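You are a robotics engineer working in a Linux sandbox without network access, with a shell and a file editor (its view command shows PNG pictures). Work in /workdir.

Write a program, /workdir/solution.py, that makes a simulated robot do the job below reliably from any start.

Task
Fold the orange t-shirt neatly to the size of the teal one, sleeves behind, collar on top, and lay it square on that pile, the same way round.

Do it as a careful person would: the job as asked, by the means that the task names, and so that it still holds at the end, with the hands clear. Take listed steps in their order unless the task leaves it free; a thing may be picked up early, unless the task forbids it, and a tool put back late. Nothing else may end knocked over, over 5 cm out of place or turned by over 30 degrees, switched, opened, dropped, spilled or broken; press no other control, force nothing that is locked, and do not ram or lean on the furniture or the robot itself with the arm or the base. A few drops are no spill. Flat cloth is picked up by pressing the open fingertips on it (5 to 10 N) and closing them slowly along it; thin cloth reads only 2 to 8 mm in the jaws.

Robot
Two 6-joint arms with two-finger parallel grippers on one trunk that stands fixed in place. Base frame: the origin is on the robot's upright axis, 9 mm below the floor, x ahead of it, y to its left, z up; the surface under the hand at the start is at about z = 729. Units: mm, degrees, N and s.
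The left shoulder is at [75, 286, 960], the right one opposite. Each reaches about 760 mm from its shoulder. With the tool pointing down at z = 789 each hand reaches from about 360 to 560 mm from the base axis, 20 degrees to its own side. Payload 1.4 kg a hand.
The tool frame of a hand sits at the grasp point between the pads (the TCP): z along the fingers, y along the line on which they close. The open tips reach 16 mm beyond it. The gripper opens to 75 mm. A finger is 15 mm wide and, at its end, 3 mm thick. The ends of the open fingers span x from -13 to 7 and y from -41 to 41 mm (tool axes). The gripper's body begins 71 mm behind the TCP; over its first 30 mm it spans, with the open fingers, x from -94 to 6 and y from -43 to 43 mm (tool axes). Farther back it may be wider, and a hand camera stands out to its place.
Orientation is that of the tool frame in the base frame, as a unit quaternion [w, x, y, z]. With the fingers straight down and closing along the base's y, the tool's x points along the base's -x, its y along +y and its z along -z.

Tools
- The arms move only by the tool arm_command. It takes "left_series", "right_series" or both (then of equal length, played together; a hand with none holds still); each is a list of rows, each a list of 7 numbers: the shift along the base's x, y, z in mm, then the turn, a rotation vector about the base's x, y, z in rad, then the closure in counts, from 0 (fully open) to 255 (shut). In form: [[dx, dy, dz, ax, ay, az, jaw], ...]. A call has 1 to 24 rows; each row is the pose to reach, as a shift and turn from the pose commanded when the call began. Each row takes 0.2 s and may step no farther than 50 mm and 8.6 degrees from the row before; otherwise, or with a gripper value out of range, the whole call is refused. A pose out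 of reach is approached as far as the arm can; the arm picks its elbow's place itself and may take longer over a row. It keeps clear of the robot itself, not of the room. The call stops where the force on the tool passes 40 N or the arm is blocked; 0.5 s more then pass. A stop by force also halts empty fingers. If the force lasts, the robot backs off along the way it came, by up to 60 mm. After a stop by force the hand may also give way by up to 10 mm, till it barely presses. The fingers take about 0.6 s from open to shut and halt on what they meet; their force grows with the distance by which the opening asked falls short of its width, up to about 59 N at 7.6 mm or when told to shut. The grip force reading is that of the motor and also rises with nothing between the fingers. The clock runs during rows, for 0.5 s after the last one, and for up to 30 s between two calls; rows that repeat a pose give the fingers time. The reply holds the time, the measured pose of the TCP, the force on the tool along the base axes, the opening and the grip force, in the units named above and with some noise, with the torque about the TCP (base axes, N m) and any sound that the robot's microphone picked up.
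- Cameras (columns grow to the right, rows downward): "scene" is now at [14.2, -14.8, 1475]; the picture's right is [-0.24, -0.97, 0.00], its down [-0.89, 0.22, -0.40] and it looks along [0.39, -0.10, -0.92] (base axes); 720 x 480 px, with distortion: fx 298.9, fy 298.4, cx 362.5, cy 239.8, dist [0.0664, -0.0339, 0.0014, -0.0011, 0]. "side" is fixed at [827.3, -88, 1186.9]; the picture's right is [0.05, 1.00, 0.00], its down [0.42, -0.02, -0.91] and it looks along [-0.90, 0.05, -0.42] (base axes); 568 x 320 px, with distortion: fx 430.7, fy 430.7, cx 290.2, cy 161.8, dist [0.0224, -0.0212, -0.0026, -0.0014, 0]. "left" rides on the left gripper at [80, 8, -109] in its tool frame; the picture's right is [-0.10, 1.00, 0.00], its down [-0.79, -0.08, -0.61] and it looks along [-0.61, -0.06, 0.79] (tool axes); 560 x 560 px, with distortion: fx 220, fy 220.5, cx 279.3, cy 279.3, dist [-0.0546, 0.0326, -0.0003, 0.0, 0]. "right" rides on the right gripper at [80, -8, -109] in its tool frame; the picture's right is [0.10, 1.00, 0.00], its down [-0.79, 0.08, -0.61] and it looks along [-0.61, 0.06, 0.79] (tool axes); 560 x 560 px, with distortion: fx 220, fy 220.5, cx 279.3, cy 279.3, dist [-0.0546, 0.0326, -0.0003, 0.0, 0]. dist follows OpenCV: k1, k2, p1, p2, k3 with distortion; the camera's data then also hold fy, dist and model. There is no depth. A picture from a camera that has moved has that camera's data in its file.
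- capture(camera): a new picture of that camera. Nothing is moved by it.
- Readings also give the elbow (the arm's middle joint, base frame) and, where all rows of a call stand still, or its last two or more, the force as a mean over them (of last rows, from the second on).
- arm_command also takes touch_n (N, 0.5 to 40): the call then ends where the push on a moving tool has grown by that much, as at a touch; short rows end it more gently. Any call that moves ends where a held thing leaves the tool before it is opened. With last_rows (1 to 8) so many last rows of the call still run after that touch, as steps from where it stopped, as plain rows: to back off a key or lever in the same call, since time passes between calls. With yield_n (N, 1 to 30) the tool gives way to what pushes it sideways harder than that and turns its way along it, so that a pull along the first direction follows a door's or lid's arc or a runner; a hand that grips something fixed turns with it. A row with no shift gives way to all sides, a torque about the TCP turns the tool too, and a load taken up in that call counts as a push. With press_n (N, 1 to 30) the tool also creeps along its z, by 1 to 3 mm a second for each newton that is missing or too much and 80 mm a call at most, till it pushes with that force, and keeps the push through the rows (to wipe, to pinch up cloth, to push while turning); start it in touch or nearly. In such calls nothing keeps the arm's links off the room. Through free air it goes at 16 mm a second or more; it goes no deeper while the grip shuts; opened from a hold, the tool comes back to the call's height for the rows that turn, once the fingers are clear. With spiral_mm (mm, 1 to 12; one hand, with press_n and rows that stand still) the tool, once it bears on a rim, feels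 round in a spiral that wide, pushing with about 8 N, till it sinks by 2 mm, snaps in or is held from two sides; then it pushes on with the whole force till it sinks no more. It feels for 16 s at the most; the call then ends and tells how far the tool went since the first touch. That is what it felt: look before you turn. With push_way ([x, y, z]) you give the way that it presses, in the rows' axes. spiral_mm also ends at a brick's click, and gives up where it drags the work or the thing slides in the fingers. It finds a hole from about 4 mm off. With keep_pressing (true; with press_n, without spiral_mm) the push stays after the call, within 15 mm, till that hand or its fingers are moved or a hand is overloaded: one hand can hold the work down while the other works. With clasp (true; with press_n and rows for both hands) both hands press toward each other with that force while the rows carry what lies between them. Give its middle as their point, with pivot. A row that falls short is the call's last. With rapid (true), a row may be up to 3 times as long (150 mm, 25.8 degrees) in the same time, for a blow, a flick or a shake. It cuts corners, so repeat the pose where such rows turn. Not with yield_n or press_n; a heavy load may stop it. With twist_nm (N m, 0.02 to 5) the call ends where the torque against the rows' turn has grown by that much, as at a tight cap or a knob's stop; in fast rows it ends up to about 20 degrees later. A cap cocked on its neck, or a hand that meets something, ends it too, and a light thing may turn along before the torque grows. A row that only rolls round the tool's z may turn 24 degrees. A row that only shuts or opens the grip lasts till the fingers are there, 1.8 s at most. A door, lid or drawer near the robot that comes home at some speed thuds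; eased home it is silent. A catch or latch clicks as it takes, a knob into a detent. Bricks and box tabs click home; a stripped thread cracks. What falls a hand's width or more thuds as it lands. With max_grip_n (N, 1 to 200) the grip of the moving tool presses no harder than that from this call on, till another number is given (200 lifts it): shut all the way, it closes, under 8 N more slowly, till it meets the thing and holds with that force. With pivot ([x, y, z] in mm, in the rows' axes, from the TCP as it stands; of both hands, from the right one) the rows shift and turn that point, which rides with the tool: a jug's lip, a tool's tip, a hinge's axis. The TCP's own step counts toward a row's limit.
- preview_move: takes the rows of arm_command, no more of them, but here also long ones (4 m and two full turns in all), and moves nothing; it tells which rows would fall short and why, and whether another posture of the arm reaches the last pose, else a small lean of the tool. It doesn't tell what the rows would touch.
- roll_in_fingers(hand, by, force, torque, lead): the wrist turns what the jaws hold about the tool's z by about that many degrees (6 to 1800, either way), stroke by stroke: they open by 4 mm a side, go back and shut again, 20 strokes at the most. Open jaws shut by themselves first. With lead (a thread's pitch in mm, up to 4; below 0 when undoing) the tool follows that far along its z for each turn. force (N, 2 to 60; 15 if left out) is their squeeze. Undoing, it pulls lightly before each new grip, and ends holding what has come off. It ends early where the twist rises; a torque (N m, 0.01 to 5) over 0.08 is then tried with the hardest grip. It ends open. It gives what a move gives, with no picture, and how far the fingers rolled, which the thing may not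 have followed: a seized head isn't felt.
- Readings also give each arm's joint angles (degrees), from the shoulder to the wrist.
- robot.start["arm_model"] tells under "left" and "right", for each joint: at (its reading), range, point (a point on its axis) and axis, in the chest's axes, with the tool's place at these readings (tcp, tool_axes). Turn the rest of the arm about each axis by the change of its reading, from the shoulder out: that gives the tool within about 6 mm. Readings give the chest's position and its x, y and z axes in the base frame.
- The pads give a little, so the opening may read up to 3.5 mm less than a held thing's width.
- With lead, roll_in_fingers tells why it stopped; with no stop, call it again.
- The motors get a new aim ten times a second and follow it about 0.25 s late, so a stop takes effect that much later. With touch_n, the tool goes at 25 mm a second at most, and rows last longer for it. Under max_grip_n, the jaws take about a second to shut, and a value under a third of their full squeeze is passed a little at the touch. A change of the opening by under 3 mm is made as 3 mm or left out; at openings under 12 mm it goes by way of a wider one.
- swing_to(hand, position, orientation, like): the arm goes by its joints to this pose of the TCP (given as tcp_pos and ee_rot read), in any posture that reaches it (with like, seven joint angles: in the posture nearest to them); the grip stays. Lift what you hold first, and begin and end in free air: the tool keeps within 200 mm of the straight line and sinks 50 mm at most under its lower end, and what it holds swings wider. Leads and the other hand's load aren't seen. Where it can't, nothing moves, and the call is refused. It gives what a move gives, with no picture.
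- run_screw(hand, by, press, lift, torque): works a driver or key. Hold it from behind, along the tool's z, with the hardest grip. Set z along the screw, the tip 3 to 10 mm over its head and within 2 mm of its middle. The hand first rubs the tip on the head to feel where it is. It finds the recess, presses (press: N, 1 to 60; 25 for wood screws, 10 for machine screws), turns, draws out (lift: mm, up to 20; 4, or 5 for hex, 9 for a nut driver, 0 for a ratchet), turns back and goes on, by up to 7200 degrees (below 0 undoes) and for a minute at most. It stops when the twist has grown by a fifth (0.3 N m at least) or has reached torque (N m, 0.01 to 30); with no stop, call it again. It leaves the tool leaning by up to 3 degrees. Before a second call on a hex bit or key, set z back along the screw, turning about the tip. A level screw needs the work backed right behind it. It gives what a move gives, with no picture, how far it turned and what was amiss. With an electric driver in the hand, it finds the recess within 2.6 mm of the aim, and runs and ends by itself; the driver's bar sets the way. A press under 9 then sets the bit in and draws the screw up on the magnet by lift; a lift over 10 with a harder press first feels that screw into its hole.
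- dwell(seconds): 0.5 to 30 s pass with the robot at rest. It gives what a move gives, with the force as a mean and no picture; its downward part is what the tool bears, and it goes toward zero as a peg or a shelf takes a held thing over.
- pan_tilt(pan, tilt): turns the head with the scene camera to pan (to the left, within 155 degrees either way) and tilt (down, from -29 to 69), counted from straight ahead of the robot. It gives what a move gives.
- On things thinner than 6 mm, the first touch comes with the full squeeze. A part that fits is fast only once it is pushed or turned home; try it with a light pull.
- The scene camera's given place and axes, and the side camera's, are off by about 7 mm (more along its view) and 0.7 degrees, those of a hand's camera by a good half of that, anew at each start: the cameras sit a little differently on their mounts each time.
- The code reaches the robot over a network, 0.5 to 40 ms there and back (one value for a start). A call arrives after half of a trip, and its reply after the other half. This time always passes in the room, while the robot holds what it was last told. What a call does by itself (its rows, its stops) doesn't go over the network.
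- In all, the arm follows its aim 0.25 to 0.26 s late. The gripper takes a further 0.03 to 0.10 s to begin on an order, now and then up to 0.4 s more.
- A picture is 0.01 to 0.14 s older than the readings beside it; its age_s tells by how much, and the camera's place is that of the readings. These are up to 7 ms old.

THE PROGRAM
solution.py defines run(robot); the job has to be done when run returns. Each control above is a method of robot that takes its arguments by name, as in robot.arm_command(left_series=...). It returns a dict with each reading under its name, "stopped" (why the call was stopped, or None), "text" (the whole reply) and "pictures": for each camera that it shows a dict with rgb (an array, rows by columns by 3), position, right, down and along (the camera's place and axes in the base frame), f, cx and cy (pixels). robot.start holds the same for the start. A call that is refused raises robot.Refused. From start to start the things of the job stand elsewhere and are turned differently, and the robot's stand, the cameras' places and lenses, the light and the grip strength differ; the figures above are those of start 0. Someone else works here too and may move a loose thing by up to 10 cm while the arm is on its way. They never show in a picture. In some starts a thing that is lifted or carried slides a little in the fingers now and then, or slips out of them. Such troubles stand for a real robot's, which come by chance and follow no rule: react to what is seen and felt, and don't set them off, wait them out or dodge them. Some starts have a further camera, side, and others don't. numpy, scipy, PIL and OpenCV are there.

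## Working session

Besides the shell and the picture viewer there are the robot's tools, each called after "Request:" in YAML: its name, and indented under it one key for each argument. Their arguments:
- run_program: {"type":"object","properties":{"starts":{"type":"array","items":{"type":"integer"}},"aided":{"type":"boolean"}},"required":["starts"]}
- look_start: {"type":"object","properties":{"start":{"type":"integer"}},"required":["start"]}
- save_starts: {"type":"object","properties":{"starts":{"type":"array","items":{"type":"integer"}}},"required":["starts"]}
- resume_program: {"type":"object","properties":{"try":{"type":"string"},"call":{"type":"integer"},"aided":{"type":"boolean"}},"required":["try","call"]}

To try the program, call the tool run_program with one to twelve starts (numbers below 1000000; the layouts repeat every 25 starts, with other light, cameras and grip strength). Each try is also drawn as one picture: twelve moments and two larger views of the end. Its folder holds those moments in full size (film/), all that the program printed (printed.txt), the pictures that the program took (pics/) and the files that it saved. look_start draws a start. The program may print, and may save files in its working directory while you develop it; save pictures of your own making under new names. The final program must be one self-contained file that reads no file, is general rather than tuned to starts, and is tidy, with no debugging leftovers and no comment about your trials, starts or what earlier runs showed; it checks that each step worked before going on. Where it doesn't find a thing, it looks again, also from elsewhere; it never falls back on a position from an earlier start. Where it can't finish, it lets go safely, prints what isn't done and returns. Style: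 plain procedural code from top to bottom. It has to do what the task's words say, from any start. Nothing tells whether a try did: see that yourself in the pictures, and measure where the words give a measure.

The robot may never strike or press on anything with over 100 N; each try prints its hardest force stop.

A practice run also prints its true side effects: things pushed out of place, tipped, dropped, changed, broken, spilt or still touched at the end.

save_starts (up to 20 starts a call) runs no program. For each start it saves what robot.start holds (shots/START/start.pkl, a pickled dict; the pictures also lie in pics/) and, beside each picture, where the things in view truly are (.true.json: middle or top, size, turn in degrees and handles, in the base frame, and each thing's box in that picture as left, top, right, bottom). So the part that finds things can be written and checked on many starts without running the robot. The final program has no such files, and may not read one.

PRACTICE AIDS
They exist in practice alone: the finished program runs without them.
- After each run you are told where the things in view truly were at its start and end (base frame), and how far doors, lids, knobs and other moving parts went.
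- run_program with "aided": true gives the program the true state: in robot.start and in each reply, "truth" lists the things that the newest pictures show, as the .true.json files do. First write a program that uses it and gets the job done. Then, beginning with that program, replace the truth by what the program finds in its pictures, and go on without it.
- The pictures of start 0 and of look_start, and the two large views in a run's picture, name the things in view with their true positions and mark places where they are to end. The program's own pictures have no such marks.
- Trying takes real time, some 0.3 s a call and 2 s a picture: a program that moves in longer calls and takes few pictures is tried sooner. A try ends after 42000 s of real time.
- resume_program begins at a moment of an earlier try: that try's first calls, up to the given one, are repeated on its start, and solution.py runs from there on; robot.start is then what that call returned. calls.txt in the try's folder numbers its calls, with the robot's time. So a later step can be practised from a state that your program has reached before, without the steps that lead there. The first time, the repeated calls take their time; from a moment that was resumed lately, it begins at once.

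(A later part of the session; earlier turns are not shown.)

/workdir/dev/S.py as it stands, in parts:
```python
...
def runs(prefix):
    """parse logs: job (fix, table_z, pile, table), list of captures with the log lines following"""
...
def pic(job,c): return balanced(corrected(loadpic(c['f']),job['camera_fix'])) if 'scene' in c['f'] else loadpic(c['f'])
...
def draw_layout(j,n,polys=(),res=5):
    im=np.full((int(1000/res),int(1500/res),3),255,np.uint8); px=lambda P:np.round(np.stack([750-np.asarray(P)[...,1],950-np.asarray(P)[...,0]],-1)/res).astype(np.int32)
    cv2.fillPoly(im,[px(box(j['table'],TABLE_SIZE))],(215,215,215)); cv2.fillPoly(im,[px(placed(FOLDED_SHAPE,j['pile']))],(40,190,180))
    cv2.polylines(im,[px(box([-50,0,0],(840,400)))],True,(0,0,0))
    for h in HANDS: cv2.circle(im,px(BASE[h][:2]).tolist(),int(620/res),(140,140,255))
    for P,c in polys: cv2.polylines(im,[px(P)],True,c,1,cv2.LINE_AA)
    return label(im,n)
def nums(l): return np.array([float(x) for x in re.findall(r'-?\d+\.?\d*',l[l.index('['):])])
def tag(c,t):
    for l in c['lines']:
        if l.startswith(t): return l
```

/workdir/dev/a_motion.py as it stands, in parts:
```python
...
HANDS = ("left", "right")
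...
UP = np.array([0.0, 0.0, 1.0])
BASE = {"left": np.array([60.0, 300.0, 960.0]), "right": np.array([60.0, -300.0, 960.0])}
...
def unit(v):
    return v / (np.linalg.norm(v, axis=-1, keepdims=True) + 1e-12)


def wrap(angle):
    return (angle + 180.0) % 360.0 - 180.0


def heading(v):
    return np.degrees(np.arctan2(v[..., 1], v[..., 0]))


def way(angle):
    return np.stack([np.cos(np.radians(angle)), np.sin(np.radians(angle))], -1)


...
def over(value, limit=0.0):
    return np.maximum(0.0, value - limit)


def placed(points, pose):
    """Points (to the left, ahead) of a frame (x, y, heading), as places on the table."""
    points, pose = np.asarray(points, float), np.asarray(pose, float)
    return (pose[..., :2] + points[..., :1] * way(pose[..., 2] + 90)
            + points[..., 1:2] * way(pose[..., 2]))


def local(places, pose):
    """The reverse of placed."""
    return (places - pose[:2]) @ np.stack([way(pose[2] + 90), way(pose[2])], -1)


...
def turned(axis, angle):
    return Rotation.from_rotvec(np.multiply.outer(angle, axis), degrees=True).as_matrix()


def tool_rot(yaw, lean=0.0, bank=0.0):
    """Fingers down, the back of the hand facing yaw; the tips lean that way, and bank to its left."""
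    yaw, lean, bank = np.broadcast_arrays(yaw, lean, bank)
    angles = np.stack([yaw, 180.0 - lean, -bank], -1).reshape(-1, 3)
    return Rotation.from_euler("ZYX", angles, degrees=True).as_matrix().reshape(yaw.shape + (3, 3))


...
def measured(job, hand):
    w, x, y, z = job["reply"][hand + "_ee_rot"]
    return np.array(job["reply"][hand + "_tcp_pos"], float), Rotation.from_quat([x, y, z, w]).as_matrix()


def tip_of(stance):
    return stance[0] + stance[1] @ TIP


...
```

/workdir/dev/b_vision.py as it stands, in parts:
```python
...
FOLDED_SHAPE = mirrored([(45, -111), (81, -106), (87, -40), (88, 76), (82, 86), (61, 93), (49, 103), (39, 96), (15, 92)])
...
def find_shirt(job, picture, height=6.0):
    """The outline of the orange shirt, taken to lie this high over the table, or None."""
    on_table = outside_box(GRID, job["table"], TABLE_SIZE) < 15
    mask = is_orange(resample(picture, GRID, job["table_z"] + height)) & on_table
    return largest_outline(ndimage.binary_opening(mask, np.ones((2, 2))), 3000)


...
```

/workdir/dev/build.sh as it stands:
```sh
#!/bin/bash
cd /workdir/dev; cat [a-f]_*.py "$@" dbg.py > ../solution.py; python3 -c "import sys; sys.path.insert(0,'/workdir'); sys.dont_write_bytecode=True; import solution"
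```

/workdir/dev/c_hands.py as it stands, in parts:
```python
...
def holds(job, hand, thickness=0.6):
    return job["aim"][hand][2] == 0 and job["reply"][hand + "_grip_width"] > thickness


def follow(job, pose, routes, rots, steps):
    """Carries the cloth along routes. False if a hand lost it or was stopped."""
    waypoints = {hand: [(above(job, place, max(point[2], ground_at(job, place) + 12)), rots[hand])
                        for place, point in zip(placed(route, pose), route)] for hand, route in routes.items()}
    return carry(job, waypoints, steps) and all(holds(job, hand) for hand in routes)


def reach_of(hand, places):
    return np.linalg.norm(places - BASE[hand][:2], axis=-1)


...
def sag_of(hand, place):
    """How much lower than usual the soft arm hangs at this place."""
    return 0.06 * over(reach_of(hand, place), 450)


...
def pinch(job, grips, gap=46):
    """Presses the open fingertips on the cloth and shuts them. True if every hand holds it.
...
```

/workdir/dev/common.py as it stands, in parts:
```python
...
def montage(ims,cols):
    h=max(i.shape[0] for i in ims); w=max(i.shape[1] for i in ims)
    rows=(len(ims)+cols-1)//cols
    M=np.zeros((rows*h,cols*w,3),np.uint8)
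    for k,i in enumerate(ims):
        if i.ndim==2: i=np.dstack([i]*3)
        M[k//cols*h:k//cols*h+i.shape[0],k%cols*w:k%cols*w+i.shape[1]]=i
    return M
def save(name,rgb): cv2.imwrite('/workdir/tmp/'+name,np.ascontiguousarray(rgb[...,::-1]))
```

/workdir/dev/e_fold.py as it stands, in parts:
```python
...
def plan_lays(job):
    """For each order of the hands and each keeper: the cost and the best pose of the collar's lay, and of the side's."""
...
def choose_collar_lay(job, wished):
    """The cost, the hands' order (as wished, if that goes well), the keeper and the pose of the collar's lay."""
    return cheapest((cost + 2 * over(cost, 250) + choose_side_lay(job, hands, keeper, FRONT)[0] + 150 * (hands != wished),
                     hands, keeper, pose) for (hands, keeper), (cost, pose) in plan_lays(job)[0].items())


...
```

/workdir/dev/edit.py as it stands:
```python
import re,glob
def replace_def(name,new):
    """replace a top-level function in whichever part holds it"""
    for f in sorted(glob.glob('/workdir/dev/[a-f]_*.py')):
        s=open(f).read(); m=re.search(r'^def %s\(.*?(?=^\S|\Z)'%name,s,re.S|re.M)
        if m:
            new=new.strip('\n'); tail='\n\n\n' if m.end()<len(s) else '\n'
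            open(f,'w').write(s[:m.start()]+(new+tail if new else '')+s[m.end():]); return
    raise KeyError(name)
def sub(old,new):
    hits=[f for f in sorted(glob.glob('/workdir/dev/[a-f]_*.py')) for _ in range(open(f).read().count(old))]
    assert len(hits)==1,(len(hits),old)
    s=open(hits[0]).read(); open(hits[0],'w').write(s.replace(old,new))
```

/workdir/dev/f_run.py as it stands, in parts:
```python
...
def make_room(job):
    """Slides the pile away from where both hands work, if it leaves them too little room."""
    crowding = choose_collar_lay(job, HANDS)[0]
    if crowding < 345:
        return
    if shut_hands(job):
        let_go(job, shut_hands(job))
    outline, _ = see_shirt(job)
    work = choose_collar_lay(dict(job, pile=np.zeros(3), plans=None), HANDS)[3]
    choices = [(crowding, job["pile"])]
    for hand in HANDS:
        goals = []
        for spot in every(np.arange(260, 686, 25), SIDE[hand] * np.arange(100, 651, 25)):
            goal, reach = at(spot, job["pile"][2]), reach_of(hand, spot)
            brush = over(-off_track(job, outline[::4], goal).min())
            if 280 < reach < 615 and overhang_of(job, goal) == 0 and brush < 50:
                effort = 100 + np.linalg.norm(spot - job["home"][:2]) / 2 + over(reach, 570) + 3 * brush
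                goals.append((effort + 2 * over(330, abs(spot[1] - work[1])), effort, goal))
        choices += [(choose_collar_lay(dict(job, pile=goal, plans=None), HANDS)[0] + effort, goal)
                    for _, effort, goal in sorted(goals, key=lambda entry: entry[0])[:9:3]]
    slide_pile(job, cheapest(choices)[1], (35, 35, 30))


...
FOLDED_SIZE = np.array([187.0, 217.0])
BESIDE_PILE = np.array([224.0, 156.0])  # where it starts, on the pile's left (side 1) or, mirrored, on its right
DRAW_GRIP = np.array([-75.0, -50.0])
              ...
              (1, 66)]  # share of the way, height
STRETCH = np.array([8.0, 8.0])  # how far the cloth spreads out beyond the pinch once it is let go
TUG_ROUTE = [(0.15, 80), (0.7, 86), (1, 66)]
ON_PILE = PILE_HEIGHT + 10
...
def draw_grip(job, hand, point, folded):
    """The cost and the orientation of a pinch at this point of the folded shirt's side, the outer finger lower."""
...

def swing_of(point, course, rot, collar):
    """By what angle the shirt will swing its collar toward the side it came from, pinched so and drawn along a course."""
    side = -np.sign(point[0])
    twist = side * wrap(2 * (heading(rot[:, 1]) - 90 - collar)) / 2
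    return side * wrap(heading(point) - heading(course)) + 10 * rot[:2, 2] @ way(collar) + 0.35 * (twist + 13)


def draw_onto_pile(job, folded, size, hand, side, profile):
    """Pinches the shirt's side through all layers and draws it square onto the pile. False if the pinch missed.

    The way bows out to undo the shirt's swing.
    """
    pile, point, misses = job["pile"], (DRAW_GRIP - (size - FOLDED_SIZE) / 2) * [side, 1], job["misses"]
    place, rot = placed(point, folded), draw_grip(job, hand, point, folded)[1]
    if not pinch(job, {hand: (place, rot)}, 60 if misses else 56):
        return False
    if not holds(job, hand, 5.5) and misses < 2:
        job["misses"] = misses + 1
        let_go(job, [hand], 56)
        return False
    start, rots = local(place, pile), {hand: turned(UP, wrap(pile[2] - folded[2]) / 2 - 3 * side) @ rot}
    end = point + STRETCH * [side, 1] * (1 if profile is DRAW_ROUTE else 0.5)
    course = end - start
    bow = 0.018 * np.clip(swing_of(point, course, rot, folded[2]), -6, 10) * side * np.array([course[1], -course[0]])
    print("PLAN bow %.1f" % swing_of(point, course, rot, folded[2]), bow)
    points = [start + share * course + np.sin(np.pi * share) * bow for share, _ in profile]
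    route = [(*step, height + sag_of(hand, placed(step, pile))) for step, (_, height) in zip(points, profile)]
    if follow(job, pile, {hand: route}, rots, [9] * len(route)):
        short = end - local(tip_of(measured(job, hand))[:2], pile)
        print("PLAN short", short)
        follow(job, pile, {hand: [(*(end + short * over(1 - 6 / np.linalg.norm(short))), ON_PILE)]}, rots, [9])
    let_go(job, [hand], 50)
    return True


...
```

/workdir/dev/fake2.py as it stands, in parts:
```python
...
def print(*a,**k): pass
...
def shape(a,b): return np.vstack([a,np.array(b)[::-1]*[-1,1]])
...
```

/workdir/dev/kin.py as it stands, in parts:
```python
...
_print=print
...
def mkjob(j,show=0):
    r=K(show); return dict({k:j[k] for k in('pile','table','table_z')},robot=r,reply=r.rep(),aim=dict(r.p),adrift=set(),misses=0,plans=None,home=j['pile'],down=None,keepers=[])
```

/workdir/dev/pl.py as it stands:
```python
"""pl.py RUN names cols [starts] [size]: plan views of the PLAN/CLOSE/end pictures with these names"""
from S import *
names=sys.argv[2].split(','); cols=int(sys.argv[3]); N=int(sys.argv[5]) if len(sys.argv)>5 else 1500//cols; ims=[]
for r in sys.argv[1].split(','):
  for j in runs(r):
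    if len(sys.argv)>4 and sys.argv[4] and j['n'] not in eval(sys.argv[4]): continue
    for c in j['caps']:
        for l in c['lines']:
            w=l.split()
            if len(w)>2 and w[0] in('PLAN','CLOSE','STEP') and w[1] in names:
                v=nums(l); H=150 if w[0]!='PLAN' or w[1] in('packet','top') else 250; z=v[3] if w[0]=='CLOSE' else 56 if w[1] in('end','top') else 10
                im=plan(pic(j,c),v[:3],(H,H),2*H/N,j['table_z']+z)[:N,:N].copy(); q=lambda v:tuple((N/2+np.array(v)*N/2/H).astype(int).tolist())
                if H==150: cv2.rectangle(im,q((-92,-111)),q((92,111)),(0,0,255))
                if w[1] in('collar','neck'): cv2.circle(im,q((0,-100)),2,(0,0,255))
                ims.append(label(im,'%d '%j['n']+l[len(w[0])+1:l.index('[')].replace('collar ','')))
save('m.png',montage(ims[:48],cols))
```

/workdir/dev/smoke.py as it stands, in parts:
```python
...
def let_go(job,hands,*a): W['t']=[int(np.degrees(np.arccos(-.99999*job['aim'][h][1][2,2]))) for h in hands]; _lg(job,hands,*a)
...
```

```bash
cd /workdir/dev && cat S.py | head -70; cat > t25.py <<'E'
exec(open('kin.py').read())
for name in sys.argv[1:]:
    j=next(runs(name)); job=mkjob(j); _print(j.keys())
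E
python3 t25.py 076_start469
```

```text
import glob,pickle,json,sys
from common import montage,save,loadpic
for f in sorted(glob.glob('/workdir/dev/[a-f]_*.py')): exec(compile(open(f).read(),f,'exec'))
np.set_printoptions(precision=1,suppress=True,linewidth=200)
def surveys():
    for d in sorted(glob.glob('/workdir/runs/015_*'),key=lambda d:int(d.split('start')[1])):
        s=pickle.load(open(d+'/survey.pkl','rb')); s['n']=int(d.split('start')[1]); s['T']={t['name']:t for t in s['truth']}
        s['table']=s['T']['orange t-shirt']['own_corners'][2][2]-1; s['p']=corrected(s['pic'],s['fix']); yield s
def upright(im,sc=1): return cv2.resize(np.ascontiguousarray(im.transpose(1,0,2)[::-1,::-1]).clip(0,255).astype(np.uint8),None,fx=sc,fy=sc,interpolation=cv2.INTER_AREA)
def cells(P): return np.round((np.asarray(P)-CORNER)/CELL).astype(np.int32)
def label(im,t): cv2.putText(im,str(t),(3,14),0,0.5,(255,255,0),3); cv2.putText(im,str(t),(3,14),0,0.5,(0,0,0),1); return im
import os
if os.path.exists('/workdir/tmp/m.png'): os.remove('/workdir/tmp/m.png')
import re
def runs(prefix):
    """parse logs: job (fix, table_z, pile, table), list of captures with the log lines following"""
    for d in sorted(glob.glob(f'/workdir/runs/{prefix}*'),key=lambda d:(d.split('_start')[0],int(d.split('start')[1]))):
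        if not os.path.exists(d+'/log.txt'): continue
        fs=[f for f in sorted(glob.glob(d+'/pics/*.png')) if not os.path.basename(f).startswith('000')]
        if not glob.glob(d+'/pics/000_*'): fs=fs[len(fs)-len(re.findall(r'^#\d+ capture',open(d+'/log.txt').read(),re.M)):]
        caps=[]; job={'n':int(d.split('start')[1]),'dir':d,'caps':caps,'camera_fix':np.zeros(6),'table_z':725.}
        for l in open(d+'/log.txt'):
            l=l.rstrip()
            if re.match(r'#\d+ capture',l):
                t=l.split(' ',3)[3] if len(l.split(' ',3))>3 else ''
                caps.append({'f':fs[len(caps)] if len(caps)<len(fs) else None,'truth':eval(t) if t.strip() else None,'lines':[],'call':int(l.split()[0][1:])})
            elif l.startswith(('None ','SURVEY ')):
                v=[float(x) for x in re.findall(r'-?\d+\.?\d*',l)]
                job.update(table_z=v[0],pile=np.array(v[1:4]),table=np.array(v[4:7]),camera_fix=np.array(v[7:13]))
            elif caps: caps[-1]['lines'].append(l)
        job['steps']=[c for c in caps if any(l.startswith('STEP') for l in c['lines'])]
        yield job
def pic(job,c): return balanced(corrected(loadpic(c['f']),job['camera_fix'])) if 'scene' in c['f'] else loadpic(c['f'])
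def plan(p,pose,half,res,z):
    u=np.arange(half[0],-half[0],-res); v=np.arange(half[1],-half[1],-res)
    return resample(p,placed(np.dstack(np.meshgrid(u,v)),pose),z).clip(0,255).astype(np.uint8)
def box(pose,size): return placed(np.array([[1,1],[1,-1],[-1,-1],[-1,1]])*np.array(size)/2,pose)
def draw_layout(j,n,polys=(),res=5):
    im=np.full((int(1000/res),int(1500/res),3),255,np.uint8); px=lambda P:np.round(np.stack([750-np.asarray(P)[...,1],950-np.asarray(P)[...,0]],-1)/res).astype(np.int32)
    cv2.fillPoly(im,[px(box(j['table'],TABLE_SIZE))],(215,215,215)); cv2.fillPoly(im,[px(placed(FOLDED_SHAPE,j['pile']))],(40,190,180))
    cv2.polylines(im,[px(box([-50,0,0],(840,400)))],True,(0,0,0))
    for h in HANDS: cv2.circle(im,px(BASE[h][:2]).tolist(),int(620/res),(140,140,255))
    for P,c in polys: cv2.polylines(im,[px(P)],True,c,1,cv2.LINE_AA)
    return label(im,n)
def nums(l): return np.array([float(x) for x in re.findall(r'-?\d+\.?\d*',l[l.index('['):])])
def tag(c,t):
    for l in c['lines']:
        if l.startswith(t): return l
dict_keys(['n', 'dir', 'caps', 'camera_fix', 'table_z', 'pile', 'table', 'steps'])
```

```bash
cd /workdir/dev && cat > t25.py <<'E'
exec(open('kin.py').read())
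ims=[]
_ch=cheapest
for name in sys.argv[1:]:
    j=next(runs(name)); job=mkjob(j); o=find_shirt(j,pic(j,j['steps'][0]))
    see_shirt=lambda job,h=0:(o,None)
    res=[]
    def slide_pile(job,goal,tol): res.append(goal)
    def cheapest(c):
        c=list(c)
        if len(c[0])==2 and np.shape(c[0][1])==(3,): _print([(int(a),b) for a,b in c])
        return _ch(c)
    make_room(job)
    ims.append(draw_layout(job,name,[(o,(255,120,0))]+[(placed(FOLDED_SHAPE,g),(0,0,255)) for g in res],3))
save('m.png',montage(ims,2))
E
python3 t25.py 076_start469 075_start444
```

```text
[(1218, array([714. , 158.9,  33.5])), (1362, array([635. , 450. ,  33.5])), (1431, array([660. , 425. ,  33.5])), (1190, array([610. , 500. ,  33.5]))]
[(1211, array([713.1, 158.2,  33.5])), (1364, array([660. , 425. ,  33.5])), (1116, array([635. , 500. ,  33.5])), (1328, array([610. , 450. ,  33.5]))]
```

View /workdir/tmp/m.png

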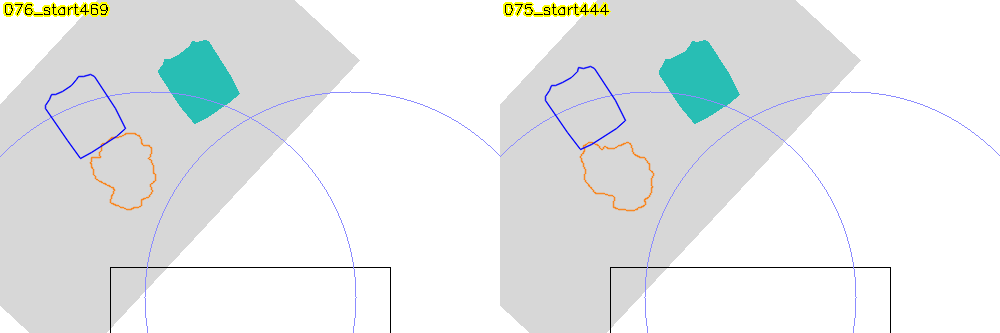

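```bash
cd /workdir/dev && for s in 454 455 457 464 465 466 468 470 471 472; do echo "== $s $(grep SURVEY ../runs/076_start$s/log.txt | cut -c1-60)"; grep -E "PLAN (bow|top)|^<< pinch [lr] \[[^]]*\] yaw[-0-9]* lean[-0-9]* True" ../runs/076_start$s/log.txt | tail -7 | grep -A9 -B1 bow | sed -E 's/([0-9])\.[0-9]+/\1/g; s/ +/ /g; s/PLAN //' | tr '\n' ';' | cut -c1-330; echo; done; python3 pl.py 076 T 5 "[454,455,457,464,465,466,468,470,471,472]" 260
```

```text
== 454 SURVEY 726.5892261996373 [ 493.31 -518.29  -16.69] [ 641.82 
<< pinch r [ 636. -418.] yaw-30 lean24 True;bow -0 [ 0 -0];top 197 212 6 [ 495 -524 -20] [ 8 -1 11];top 197 221 6 [ 507 -527 -18] [ 6 -18 8 ];

== 455 SURVEY 712.7762392608721 [ 436.39 -364.11    9.32] [581.94 -
<< pinch r [ 515. -205.] yaw-0 lean-0 True;bow 1 [-2 3];top 193 217 5 [ 436 -362 10 ] [-8 9 0];top 192 226 4 [ 445 -364 10] [-3 -4 -1];top 192 225 4 [ 446 -364 11 ] [-3 -4 -1];

== 457 SURVEY 722.4762872458049 [ 422.32 -335.31   23.73] [539.15 -
<< pinch r [ 461. -162.] yaw10 lean-0 True;bow -1 [ 4 -6];top 210 218 6 [ 422 -339 22] [ 3 13 2];top 207 226 3 [ 421 -333 18] [-0 8 4];top 207 226 4 [ 421 -332 18] [-1 7 4];

== 464 SURVEY 723.3015884434693 [ 446.23 -598.14   25.91] [ 468.93 
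<< pinch r [ 469. -407.] yaw5 lean14 True;bow 3 [-10. 15];top 195 220 4 [ 443 -595 25] [-10 13 -0 ];top 194 224 4 [ 446 -597 26] [-5 8 -3];top 194 224 4 [ 446 -597 26] [-4 8 -4];

== 465 SURVEY 709.4603471027913 [ 507.28 -616.18   30.63] [ 552.03 
<< pinch r [ 517. -433.] yaw-5 lean26 True;bow -0 [ 1 -2];top 202 215 4 [ 505 -609 31] [11 -4 -0];top 200 220 4 [ 503 -610 31] [11 -3 -1];

== 466 SURVEY 723.828189290122 [684.55 -24.37  20.1 ] [551.24 177.7
<< pinch r [580. 101.] yaw25 lean42 True;bow 12 [-26 38];top 189 216 3 [541 -85 21] [ 7 16 5];top 189 224 4 [541 -86 20] [ 8 13 6];top 189 225 5 [674 -22 24] [ 6 16 5 ];

== 468 SURVEY 725.9636721894403 [ 452.12 -297.36  -29.91] [518.66 -
<< pinch r [ 623. -204.] yaw-35 lean26 True;bow 13 [-26 40];top 180 218 4 [ 447 -296 -30] [-1 14 -5];top 182 227 4 [ 448 -296 -31] [-3 9 -2];top 182 227 4 [ 449 -296 -31] [-3 9 -2];

== 470 SURVEY 718.0162295301826 [652.31  77.76  35.37] [482.08 236.
<< pinch r [505. 141.] yaw20 lean34 True;bow 1 [-4 6];top 207 214 4 [500 -41 33] [14. 2 10];top 206 223 4 [501 -40 34] [13 -4 8];

== 471 SURVEY 722.7879715040643 [ 455.38 -170.2    -3.5 ] [626.43 1
<< pinch r [566. -28.] yaw-15 lean25 True;bow 6 [-16 25];top 187 212 6 [ 452 -171 -4 ] [ 9 14 3];top 188 221 5 [ 452 -171 -4] [10 10 3];top 188 221 5 [ 452 -172 -3] [10 10 3];

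== 472 SURVEY 720.7888159091409 [ 493.08 -416.6    28.56] [ 512.99 
<< pinch r [ 522. -229.] yaw20 lean0 True;bow -2 [ 6 -8 ];top 196 211 3 [ 495 -421 25] [10 9 7];top 195 216 4 [ 493 -421 26] [9 9 5];top 195 216 4 [ 493 -421 26] [8 9 5];
```

View /workdir/tmp/m.png

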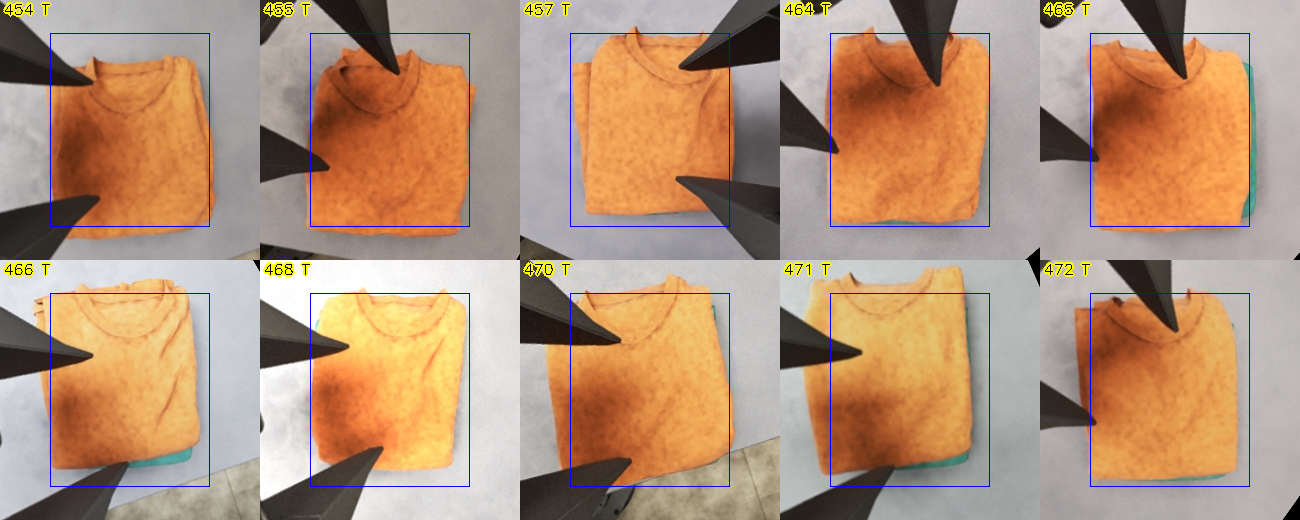

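```bash
cd /workdir/dev && grep -n "STRETCH\|BESIDE_PILE =" bak/r75/f_run.py bak/r70/f_run.py | cut -c1-200; cat t18.py
```

```text
bak/r75/f_run.py:139:BESIDE_PILE = np.array([228.0, 150.0])  # where it starts, on the pile's left (side 1) or, mirrored, on its right
bak/r75/f_run.py:143:STRETCH = np.array([8.0, 11.0])  # how far the cloth spreads out beyond the pinch once it is let go
bak/r75/f_run.py:237:    end = point + STRETCH * [side, 1] * (profile is DRAW_ROUTE)
bak/r70/f_run.py:123:BESIDE_PILE = np.array([228.0, 150.0])  # where it starts, on the pile's left (side 1) or, mirrored, on its right
bak/r70/f_run.py:127:STRETCH = np.array([9.0, 6.0])  # how far the cloth spreads out beyond the pinch once it is let go
bak/r70/f_run.py:211:    end = point + STRETCH * [side, 1] * (profile is DRAW_ROUTE)
exec(open('S.py').read())
rows=[]
for r in sys.argv[1].split(','):
  for j in runs(r):
    L=open(j['dir']+'/log.txt').read().split('\n'); pk=None
    for k,l in enumerate(L):
        if l.startswith('PLAN packet'): pk=l
        if l.startswith('<< pinch'): pin=l; w=float(L[k-1].split()[-1][1:]) if L[k-1].split()[-1][0]=='w' else 0
        if l.startswith('PLAN top') and pk:
            t=nums(l); v=nums(pk); p=nums(pin); hand=pk.split()[-2]; size=[float(x) for x in pk.split()[2:4]]; s2=[float(x) for x in l.split()[2:4]]; pk=None
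            g=local(p[:2],v[:3]); g0=local(p[:2],t[:3]); d=g0-g-STRETCH
            # course of the draw against the line from the grip to the middle
            pred=heading(-g)-heading(d)
            rows.append([int(r),j['n'],wrap(2*(p[2]-v[2]))/2,p[3],reach_of(hand,p[:2]),reach_of(hand,placed(g,t[:3])),w,*size,v[5],pred,wrap(heading(t[:2])-t[2]),s2[0]-size[0],t[5]])
R=np.array(rows); names='run n yaw lean r0 r1 w W L a0 pred view dW ang'.split()
R=R[R[:,-2]<30]
if len(sys.argv)>2:
    print(names)
    for r in R: print(r.round().astype(int))
for k in range(2,13): print(names[k],'r=%.2f'%np.corrcoef(R[:,k],R[:,-1])[0,1],end='; ')
print()
res=[]
for n in (1,2,3):
  for c in itertools.combinations(range(2,12),n):
    A=np.c_[R[:,c],np.ones(len(R))]; H=A@np.linalg.pinv(A); e=(R[:,-1]-H@R[:,-1])/(1-np.diag(H)); res.append((e.std(),[names[k] for k in c],np.linalg.pinv(A)@R[:,-1]))
print('sd',R[:,-1].std(),'mean',R[:,-1].mean(),len(R))
for e,c,x in sorted(res,key=lambda t:t[0])[:8]: print('%.2f'%e,c,['%.3f'%v for v in x])
```

```bash
cd /workdir/dev && cat > t26.py <<'E'
exec(open('S.py').read())
ST={'070':(9,6),'075':(8,11),'076':(13,13)}
rows=[]
for r in sys.argv[1].split(','):
  for j in runs(r):
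    L=open(j['dir']+'/log.txt').read().split('\n'); pk=None; cur=None
    for k,l in enumerate(L):
        if l.startswith('PLAN packet'): pk=l; bow=0; st=np.array(ST.get(r,(0,0)))
        if l.startswith('<< pinch'): pin=l; cur=None; w=float(L[k-1].split()[-1][1:]) if L[k-1].split()[-1][0]=='w' else 0
        if l.startswith('PLAN bow'): bow=np.clip(float(l.split()[2]),-6,10); st=st if r in ST else nums(l)[2:4]
        if l.startswith('PLAN top') and cur is not None:
            t=nums(l); cur[-3:]=[*(t[3:5]-st),t[5]]; cur=None
        if l.startswith('PLAN top') and pk:
            t=nums(l); v=nums(pk); p=nums(pin); hand=pk.split()[-2]; side=int(pk.split()[-1]); size=[float(x) for x in pk.split()[2:4]]; s2=[float(x) for x in l.split()[2:4]]; pk=None
            if side<0 or s2[0]-size[0]>30: continue
            rot=tool_rot(p[2],p[3]); out=unit(t[:2]-BASE[hand][:2])
            cur=[int(r),j['n'],wrap(2*(p[2]-v[2]))/2,p[3],100*rot[:2,2]@way(t[2]+90),100*rot[:2,2]@way(t[2]),reach_of(hand,p[:2]),reach_of(hand,t[:2]),w,*size,bow,100*out@way(t[2]+90),*(t[3:5]-st-[0,6]),t[5]]; rows.append(cur)
R=np.array(rows); names='run n yaw lean lu lv r0 r1 w W L bow outu u v ang'.split()
if len(sys.argv)>2:
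    print(names)
    for r in R: print(*r.round().astype(int))
for y in (-3,-2,-1):
  res=[]
  for n in (1,2,3):
    for c in itertools.combinations(range(2,13),n):
      A=np.c_[R[:,c],np.ones(len(R))]; H=A@np.linalg.pinv(A); e=(R[:,y]-H@R[:,y])/(1-np.diag(H)); res.append((e.std(),[names[k] for k in c],np.linalg.pinv(A)@R[:,y]))
  print(names[y],'sd %.1f mean %.1f'%(R[:,y].std(),R[:,y].mean()),len(R))
  for n in (1,2,3):
    for e,c,x in sorted([t for t in res if len(t[1])==n],key=lambda t:t[0])[:2]: print('  %.2f'%e,c,['%.3f'%v for v in x])
E
python3 t26.py 070,075,076 1
```

```text
['run', 'n', 'yaw', 'lean', 'lu', 'lv', 'r0', 'r1', 'w', 'W', 'L', 'bow', 'outu', 'u', 'v', 'ang']
70 400 -13 0 0 0 424 380 7 175 218 0 -46 -11 -10 4
70 401 -15 0 0 0 471 307 8 173 220 0 38 -15 -15 4
70 403 -14 0 0 0 378 369 7 178 223 0 -64 2 -10 5
70 406 -15 0 0 0 484 307 9 189 215 0 64 -18 -9 -1
70 408 -16 0 0 0 446 325 6 174 235 0 -7 -17 -13 -1
70 411 -14 5 -2 9 500 467 7 193 219 0 -55 -1 -16 5
70 412 -48 39 -41 47 660 651 8 190 229 0 -62 -6 -17 -2
70 413 -15 0 0 0 437 308 9 177 219 0 7 -18 -14 3
70 421 -14 25 -12 41 564 424 6 189 206 0 37 4 -21 12
70 423 -14 20 -10 33 552 442 7 178 233 0 -14 3 -16 0
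75 427 -13 0 0 0 495 310 8 194 217 0 88 -17 -14 1
75 429 -13 25 -2 42 587 495 8 189 217 0 -7 -1 -27 8
75 429 -17 24 -9 40 580 489 8 178 223 0 -15 -4 -26 6
75 434 -17 0 0 0 454 281 8 194 229 0 92 -9 -20 5
75 434 -17 0 0 0 464 279 8 204 222 0 88 -20 -5 -6
75 435 -13 0 0 0 485 320 6 184 229 0 43 -12 -20 6
75 437 -17 39 -16 61 646 566 6 186 226 0 -36 -4 -21 1
75 438 -14 -10 3 -17 390 252 6 187 232 0 7 -19 -8 1
75 441 -16 39 -13 62 644 537 6 194 225 0 -4 -2 -23 8
75 441 -6 46 -7 72 662 532 7 180 228 0 7 -3 -25 9
75 442 -14 0 0 0 458 274 7 190 220 0 99 -11 -5 5
75 445 0 32 1 53 617 513 6 192 222 0 -14 3 -25 13
75 445 -11 35 -16 55 620 507 6 193 222 0 -1 3 -15 11
75 446 -12 25 -9 41 575 424 6 181 230 0 34 -4 -29 4
75 449 -17 0 0 0 454 312 7 182 218 0 15 -12 -20 4
76 454 -16 24 -7 40 588 490 7 196 216 0 -11 -6 -31 8
76 455 -15 0 0 0 465 381 7 183 224 1 -34 -17 -17 -1
76 457 -16 0 0 0 424 365 6 193 220 -2 -48 -14 -5 5
76 464 -17 14 -9 23 423 484 6 184 221 4 -89 -18 -4 -4
76 465 -36 26 -26 35 476 543 7 180 227 -1 -92 -1 -17 -2
76 466 0 42 4 67 657 527 6 181 219 10 5 -4 0 6
76 468 -4 26 -3 44 571 388 6 182 233 10 52 -16 -3 -3
76 470 -17 34 -13 54 627 511 7 197 220 2 -5 1 -17 9
76 471 -11 25 -8 42 574 413 6 183 219 7 39 -3 -3 3
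76 472 -14 0 0 0 467 452 6 180 211 -2 -66 -4 -4 6
u sd 7.6 mean -7.8 35
  6.04 ['r1'] ['0.050', '-28.512']
  6.04 ['lv'] ['0.191', '-12.422']
  5.66 ['lv', 'bow'] ['0.228', '-0.995', '-12.493']
  5.82 ['lean', 'bow'] ['0.345', '-0.912', '-12.333']
  5.59 ['lv', 'L', 'bow'] ['0.230', '-0.183', '-0.952', '28.178']
  5.60 ['lean', 'lv', 'bow'] ['-0.570', '0.594', '-1.089', '-12.492']
v sd 8.2 mean -15.0 35
  7.64 ['bow'] ['1.389', '-16.158']
  7.92 ['r0'] ['-0.040', '5.991']
  6.18 ['r0', 'bow'] ['-0.057', '1.894', '13.173']
  6.21 ['lv', 'bow'] ['-0.190', '2.042', '-12.122']
  6.15 ['lv', 'r1', 'bow'] ['-0.294', '0.029', '2.274', '-21.942']
  6.21 ['lv', 'r0', 'bow'] ['-0.081', '-0.035', '1.976', '3.462']
ang sd 4.6 mean 3.8 35
  4.36 ['yaw'] ['0.234', '7.230']
  4.42 ['L'] ['-0.273', '64.532']
  4.10 ['yaw', 'r1'] ['0.283', '0.017', '1.030']
  4.11 ['lv', 'L'] ['0.071', '-0.294', '67.457']
  3.50 ['yaw', 'lean', 'bow'] ['0.353', '0.144', '-0.983', '7.621']
  3.50 ['lean', 'lu', 'bow'] ['0.272', '0.383', '-0.962', '2.497']
```

```bash
cd /workdir/dev && python3 - <<'E'
s=open('t26.py').read()
s=s.replace("cur=[int(r)","g=local(p[:2],v[:3]); d=local(p[:2],t[:3])-g-st\n            cur=[int(r)").replace("100*out@way(t[2]+90),","heading(-g),heading(d),v[5],heading(-g)-heading(d),").replace("bow outu u","bow hg hd a0 pred u").replace("range(2,13)","range(2,16)").replace("for n in (1,2,3)","for n in (2,3,4)")
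s+='''
for c in (['yaw','lv','bow'],['yaw','lv','bow','pred'],['yaw','lv','bow','hg','hd'],['yaw','lv','bow','a0']):
    A=np.c_[R[:,[names.index(k) for k in c]],np.ones(len(R))]; H=A@np.linalg.pinv(A); e=(R[:,-1]-H@R[:,-1])/(1-np.diag(H)); print('%.2f'%e.std(),c,['%.3f'%v for v in np.linalg.pinv(A)@R[:,-1]])
'''
open('t26.py','w').write(s)
E
python3 t26.py 070,075,076
```

```text
u sd 7.6 mean -7.8 35
  5.66 ['lv', 'bow'] ['0.228', '-0.995', '-12.493']
  5.82 ['lean', 'bow'] ['0.345', '-0.912', '-12.333']
  5.59 ['lv', 'L', 'bow'] ['0.230', '-0.183', '-0.952', '28.178']
  5.60 ['lean', 'lv', 'bow'] ['-0.570', '0.594', '-1.089', '-12.492']
  5.58 ['lv', 'w', 'L', 'bow'] ['0.214', '-1.396', '-0.209', '-1.022', '44.041']
  5.60 ['lean', 'lv', 'r1', 'bow'] ['-1.076', '0.798', '0.033', '-0.906', '-23.787']
v sd 8.2 mean -15.0 35
  6.18 ['r0', 'bow'] ['-0.057', '1.894', '13.173']
  6.21 ['lv', 'bow'] ['-0.190', '2.042', '-12.122']
  5.57 ['r0', 'bow', 'pred'] ['-0.069', '1.994', '-1.212', '23.373']
  5.67 ['lv', 'bow', 'pred'] ['-0.230', '2.172', '-1.188', '-7.385']
  5.58 ['lv', 'r0', 'bow', 'pred'] ['-0.099', '-0.042', '2.097', '-1.235', '11.730']
  5.66 ['lean', 'r0', 'bow', 'pred'] ['-0.067', '-0.057', '2.027', '-1.226', '18.323']
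ang sd 4.6 mean 3.8 35
  4.05 ['lv', 'hd'] ['0.089', '-0.975', '33.110']
  4.10 ['yaw', 'r1'] ['0.283', '0.017', '1.030']
  3.50 ['yaw', 'lean', 'bow'] ['0.353', '0.144', '-0.983', '7.621']
  3.50 ['lean', 'lu', 'bow'] ['0.272', '0.383', '-0.962', '2.497']
  3.12 ['yaw', 'lean', 'bow', 'hd'] ['0.327', '0.174', '-0.938', '-0.808', '32.832']
  3.17 ['yaw', 'lv', 'bow', 'hd'] ['0.294', '0.110', '-0.926', '-0.790', '31.745']
3.53 ['yaw', 'lv', 'bow'] ['0.326', '0.092', '-0.974', '7.190']
3.56 ['yaw', 'lv', 'bow', 'pred'] ['0.315', '0.105', '-1.004', '0.394', '5.453']
3.33 ['yaw', 'lv', 'bow', 'hg', 'hd'] ['0.294', '0.109', '-0.921', '-0.036', '-0.779', '32.682']
3.69 ['yaw', 'lv', 'bow', 'a0'] ['0.317', '0.092', '-0.993', '-0.111', '7.212']
```

```bash
cd /workdir/dev && cat > /tmp/e.py <<'E'
exec(open('edit.py').read())
replace_def('swing_of','')
sub("STRETCH = np.array([8.0, 8.0])","STRETCH = np.array([12.0, 12.0])")
replace_def('draw_onto_pile','''
def draw_route(job, hand, point, folded, rot, profile):
    """The route, in the pile's frame, by which the shirt, pinched at this point in this orientation, lands square.

    Fingers that lean toward the collar or close askew make the shirt swing round; the route bows out to undo that.
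    """
    side, start = -np.sign(point[0]), local(placed(point, folded), job["pile"])
    lean, twist = rot[:2, 2] @ way(folded[2]), side * wrap(2 * (heading(rot[:, 1]) - 90 - folded[2])) / 2
    veer = wrap(heading(BESIDE_PILE) - heading((start - point) * [side, 1] - STRETCH))
    swing = np.clip(11 * lean + 0.3 * (twist + 14) + 0.8 * veer, -6, 10)
    spread = STRETCH + lean * np.array([-23, 19]) + swing * np.array([1, -2])
    if profile is TUG_ROUTE:
        swing, spread = 0, STRETCH / 2
    course = point + spread * [side, 1] - start
    bow = 0.018 * swing * side * np.array([course[1], -course[0]])
    print("PLAN bow %.1f" % swing, bow, spread)
    points = [start + share * course + np.sin(np.pi * share) * bow for share, _ in profile]
    return np.array([(*step, height + sag_of(hand, placed(step, job["pile"]))) for step, (_, height) in zip(points, profile)])


def draw_onto_pile(job, folded, size, hand, side, profile):
    """Pinches the shirt's side through all layers and draws it square onto the pile. False if the pinch missed."""
    pile, point, misses = job["pile"], (DRAW_GRIP - (size - FOLDED_SIZE) / 2) * [side, 1], job["misses"]
    rot = draw_grip(job, hand, point, folded)[1]
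    if not pinch(job, {hand: (placed(point, folded), rot)}, 60 if misses else 56):
        return False
    if not holds(job, hand, 5.5) and misses < 2:
        job["misses"] = misses + 1
        let_go(job, [hand], 56)
        return False
    route = draw_route(job, hand, point, folded, rot, profile)
    rots = {hand: turned(UP, wrap(pile[2] - folded[2]) / 2 - 3 * side) @ rot}
    if follow(job, pile, {hand: route}, rots, [9] * len(route)):
        end = route[-1, :2]
        short = end - local(tip_of(measured(job, hand))[:2], pile)
        follow(job, pile, {hand: [(*(end + short * over(1 - 6 / np.linalg.norm(short))), ON_PILE)]}, rots, [9])
    let_go(job, [hand], 50)
    return True
''')
E
python3 /tmp/e.py; cat smoke.py | head -40; cat f2.sh; grep -n "packet\|top" ../runs/076_start464/log.txt | cut -c1-150
```

```text
"""dry run of the folding steps on a kinematic robot with synthetic outlines"""
exec(open('S.py').read())
L=pickle.load(open('layouts.pkl','rb')); _print=print
def print(*a,**k): pass
class R:
    def __init__(r): r.p={h:(*pose_for(h,[SIDE[h]*62,0,100,70,0,0]),32) for h in HANDS}; r.reset()
    def reset(r): r.room=999; r.lim=99; r.dev=0
    def rep(r):
        d={'text':'','stopped':None}
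        for h,(p,Rm,g) in r.p.items():
            x,y,z,w=Rotation.from_matrix(Rm).as_quat(); d.update({h+'_tcp_pos':p,h+'_ee_rot':[w,x,y,z],h+'_grip_width':max(g,2)})
        return d
    def arm_command(r,rapid=False,**k):
        B={h:arm_balls(h,*r.p[h][:2]) for h in HANDS}
        for h in HANDS:
            if h+'_series' in k:
                rows=np.array(k[h+'_series']); p,Rm,g=r.p[h]; Rs=Rotation.from_rotvec(rows[:,3:6]).as_matrix()@Rm
                r.lim=min(r.lim,joint_room(h,p+rows[:,:3],Rs).min()); B[h]=arm_balls(h,p+rows[:,:3],Rs); r.p[h]=(p+rows[-1,:3],Rs[-1],75*(1-rows[-1,6]/255))
        r.room=min(r.room,room_between(*B.values()).min()); return r.rep()
def dense(P): P=np.asarray(P,float); return np.vstack([np.linspace(a,b,int(np.linalg.norm(a-b)/2)+2)[:-1] for a,b in zip(P,np.roll(P,-1,0))])
top=[(0,-12),(29,-9),(47,0),(62,-15)]; FULL=top+[(140,-40),(252,-93),(198,-177),(150,-172),(151,-428)]; NARROW=top+[(90,-23),(84,-428)]
def shape(a,b): return np.vstack([a,np.array(b)[::-1]*[-1,1]])
W={}
see_shirt=lambda job,h=0:(dense(placed(W["shape"],W["pose"])),None); seq=lambda *a:0
_slide=slide
def slide(job,marks,poses): _slide(job,marks,poses); W['pose']=poses[-1]; W['n']+=1
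_cg=choose_grips
def choose_grips(*a): r=_cg(*a); W['c'].append(int(r[0])); return r
_lg=let_go
def let_go(job,hands,*a): W['t']=[int(np.degrees(np.arccos(-.99999*job['aim'][h][1][2,2]))) for h in hands]; _lg(job,hands,*a)
def rep(n): _print('| %s c%s r%.0f j%.0f t%s'%(n,W['c'][:2],r.room,r.lim,W.get('t')),end=' '); r.reset(); W['c']=[]

look=lambda j:0; find_covered_pile=lambda j,p:j['pile']; collar_mark=lambda *a:0.8; hanging_outline=lambda j,s:pickle.load(open('hang_outlines.pkl','rb'))[0][1]
_lt=lift_taut
def lift_taut(*a): _lt(*a); return 290
r=R(); job=dict(L[0],robot=r,reply=r.rep(),aim=dict(r.p),adrift=set(),misses=0,keepers=[],down=None,plans=None,home=L[0]['pile']); W.update(c=[],n=0,shape=shape(FULL,FULL),pose=np.array([720,0,0.]))
see_shirt=lambda job,h=0:(dense(placed(W["shape"],W["pose"])),{'position':np.array([14,0,1475.])})
o=see_shirt(job)[0]; g=corner_grips(job,o*.5+[200,0]); pinch(job,g); lay_open(job,g,lift_taut(job,g,480)); _print(shut_hands(job),job['down']); let_go(job,HANDS)
draw_nearer(job,o); h=shut_hands(job)[0]; W.update(shape=np.array([(30,0),(40,300),(0,420),(-40,300),(-30,0.)]),pose=np.r_[job['aim'][h][0][:2],job['down']]); _print(W['pose']); rep('trail'); take_by_hem(job); rep('low'); _print(shut_hands(job),job['keepers']); let_go(job,HANDS)
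W.update(shape=shape(FULL,FULL),pose=np.array([760,0,0.])); job['down']=180; hold=take_by_hem(job); _print({h:g[0] for h,g in hold[0].items()}); W['pose']=plan_lays(job)[0][HANDS,'left'][1]
#!/bin/bash
cd /workdir/dev; export OMP_NUM_THREADS=1; python3 fake2.py "$1[::2]" > /tmp/fa.txt 2>&1 & python3 fake2.py "$1[1::2]" > /tmp/fb.txt 2>&1; wait; if grep -q Traceback /tmp/fa.txt; then tail -8 /tmp/fa.txt; else cat /tmp/fa.txt /tmp/fb.txt | sed 's/, /,/g' | sort -n; fi
163:PLAN packet 184 221 4 [606.45 -41.27  41.92] [205.39 232.55  15.84] right 1
170:PLAN packet 187 221 4 [ 489.02 -325.4    24.74] [ 2.38  1.81 -1.21] right 1
181:PLAN packet 184 221 4 [ 489.34 -318.92   22.3 ] [ 8.43  4.65 -3.58] right 1
198:PLAN top 195 220 4 [ 443.38 -595.62   25.86] [-10.55  13.44  -0.9 ]
211:PLAN top 194 224 4 [ 446.21 -597.03   26.07] [-5.48  8.62 -3.94]
216:TRUTH {'orange t-shirt': {'centre': [444.0, -596.0, 780.0], 'corners': [[392.0, -706.0, 775.0], [580.0, -636.0, 771.0], [504.0, -481.0, 788.0], [3
221:PLAN top 194 224 4 [ 446.17 -597.75   26.76] [-4.89  8.92 -4.52]
```

```bash
cd /workdir/dev && cat > t27.py <<'E'
exec(open('kin.py').read())
L=pickle.load(open('layouts.pkl','rb'))
for n in (16,20,19,17,12):
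    job=mkjob(L[n]); job['pile']=np.zeros(3); a,b=plan_lays(job)
    _print(n,int(choose_collar_lay(job,HANDS)[0]),{(k[0][0][0],k[1][0]):(int(v[0]),int(b[k][0])) for k,v in a.items()})
E
python3 t27.py; python3 t8.py "[16,20,19,17]" | cut -c1-150
```

```text
16 47 {('l', 'l'): (71, 73), ('r', 'r'): (157, 4), ('l', 'r'): (43, 34), ('r', 'l'): (193, 4)}
20 61 {('l', 'l'): (215, 69), ('r', 'r'): (173, 4), ('l', 'r'): (56, 41), ('r', 'l'): (262, 4)}
19 506 {('l', 'l'): (873, 347), ('r', 'r'): (354, 31), ('l', 'r'): (324, 288), ('r', 'l'): (793, 71)}
17 47 {('l', 'l'): (43, 26), ('r', 'r'): (193, 4), ('l', 'r'): (58, 46), ('r', 'l'): (157, 4)}
12 43 {('l', 'l'): (43, 8), ('r', 'r'): (155, 0), ('l', 'r'): (43, 8), ('r', 'l'): (155, 0)}
16
   PLAN pile [678.3 -25.9  20.2] [ 610.  -250.    20.2] 100 {'right': array([-40., -65.])}
   PLAN pile [ 610.  -250.    20.2] [490.6 -95.   20.2] 14 {'right': array([20.,  0.])}
   PLAN push [490.6 -95.   20.2] [   0. -200.    0.] 1 right
20
   PLAN pile [658.1  77.9  35. ] [ 660. -175.   35.] 171 {'right': array([-40., -65.])}
   PLAN pile [ 660. -175.   35.] [494.3 -36.9  35. ] 36 {'right': array([ 40., -25.])}
   PLAN push [494.3 -36.9  35. ] [  -0. -200.    0.] 0 right
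19
   PLAN pile [715.3 158.6  33.5] [610.  500.   33.5] 128 {'left': array([40.,  0.])}
   PLAN pile [610.  500.   33.5] [581.9  70.4  33.5] 24 {'left': array([-20., -25.])}
   PLAN push [581.9  70.4  33.5] [  -0. -160.    0.] 9 left
17
   PLAN pile [ 313.4 -202.4  -69.7] [ 341.1 -277.5  -69.7] 0 {'right': array([ 0., 30.])}
   PLAN push [ 341.1 -277.5  -69.7] [ 0. 80.  0.] 1 right
```

View /workdir/tmp/m.png

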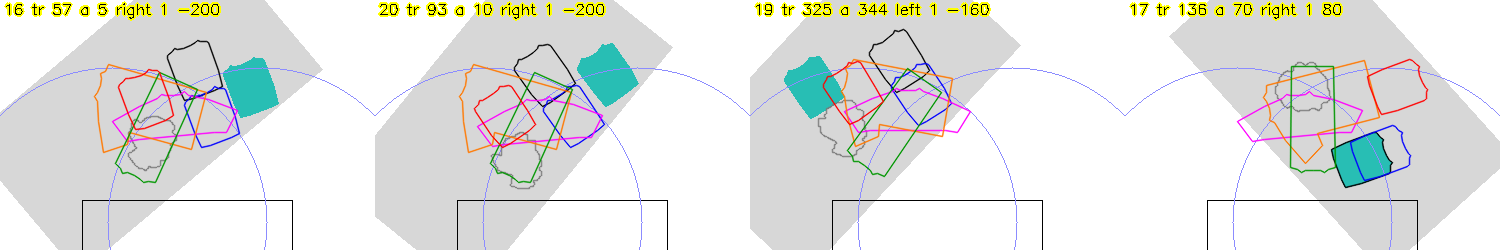

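```bash
cd /workdir/dev && cat > /tmp/e.py <<'E'
exec(open('edit.py').read())
sub('''                effort = 100 + np.linalg.norm(spot - job["home"][:2]) / 2 + over(reach, 570) + 3 * brush
                goals.append((effort + 2 * over(330, abs(spot[1] - work[1])), effort, goal))
        choices += [(choose_collar_lay(dict(job, pile=goal, plans=None), HANDS)[0] + effort, goal)
                    for _, effort, goal in sorted(goals, key=lambda entry: entry[0])[:9:3]]
''','''                goals.append((100 + np.linalg.norm(spot - job["home"][:2]) / 2 + over(reach, 570) + 3 * brush, goal))
        for distance in (310, 350, 400, 460) if goals else ():
            effort, goal = min(goals, key=lambda entry: entry[0] + 4 * over(distance, abs(entry[1][1] - work[1])))
            choices.append((choose_collar_lay(dict(job, pile=goal, plans=None), HANDS)[0] + effort, goal))
''')
E
python3 /tmp/e.py; time python3 t25.py 076_start469 075_start444 076_start466 076_start470 075_start437 | sed 's/array//g; s/  */ /g'
```

```text
[(1218, ([714. , 158.9, 33.5])), (1431, ([660. , 425. , 33.5])), (1213, ([635. , 475. , 33.5])), (1134, ([610. , 525. , 33.5])), (1037, ([610. , 575. , 33.5]))]
[(1211, ([713.1, 158.2, 33.5])), (1364, ([660. , 425. , 33.5])), (1116, ([635. , 500. , 33.5])), (994, ([610. , 575. , 33.5])), (994, ([610. , 575. , 33.5]))]
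[(525, ([684.5, -24.4, 20.1])), (462, ([610. , 350. , 20.1])), (412, ([610. , 400. , 20.1])), (405, ([610. , 450. , 20.1])), (424, ([560. , 500. , 20.1])), (300, ([ 660. , -250. , 20.1])), (300, ([ 660. , -250. , 20.1])), (300, ([ 660. , -250. , 20.1])), (300, ([ 660. , -250. , 20.1]))]
[(960, ([652.3, 77.8, 35.4])), (623, ([610. , 350. , 35.4])), (423, ([610. , 400. , 35.4])), (395, ([560. , 450. , 35.4])), (383, ([510. , 500. , 35.4])), (371, ([ 660. , -175. , 35.4])), (371, ([ 660. , -175. , 35.4])), (371, ([ 660. , -175. , 35.4])), (371, ([ 660. , -175. , 35.4]))]
[(860, ([474.8, -74.4, -22.3])), (383, ([635. , 300. , -22.3])), (411, ([635. , 325. , -22.3])), (456, ([660. , 375. , -22.3])), (555, ([635. , 450. , -22.3])), (280, ([ 485. , -350. , -22.3])), (354, ([ 660. , -375. , -22.3])), (354, ([ 660. , -375. , -22.3])), (354, ([ 660. , -375. , -22.3]))]
real	1m26.486s
user	1m25.613s
sys	0m0.432s
```

```bash
cd /workdir/dev && python3 smoke.py 2>&1 | tail -4 | cut -c1-200; ./f2.sh "[19,1,17,12]" | cut -c1-330; ./build.sh x_res.py && grep -c "" ../solution.py; mkdir -p bak/r77 && cp [a-f]_*.py bak/r77/
```

```text
| trail c[12, 712] r59 j4 t[10, 10] | low c[9] r121 j4 t[12] ['left'] [None, 'left']
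{'left': array([346.8, 136.2]), 'right': array([ 346.8, -136.2])}
(('left', 'right'), 'left', array([560., -20.,   0.]), 1)
ok
 1 t r | S1a c[17] r49 j4 | S1a c[12] r138 j4 | S2 c[8] r75 j5 | H c[187,45] r18 j7 [565   0   0]True 2| T c[] r359 j5 
12 t r | S1a c[41] r20 j4 | S1a c[21] r100 j4 | S2 c[13] r79 j4 | H c[14844,55] r22 j4 [552 174 335]True 1| T c[] r187 j6 
17 t r | S1a c[18] r50 j4 | S1a c[10] r185 j4 | S2 c[8] r75 j5 | H c[96,45] r20 j4 [605   0   0]True 2| T c[] r366 j6 
19 t r | S1a c[10] r50 j4 | S1a c[22] r32 j4 | S2 c[14] r88 j4 | H c[14867,116] r21 j4 [481  75 310]True 3| T c[] r256 j-18 
1808
```

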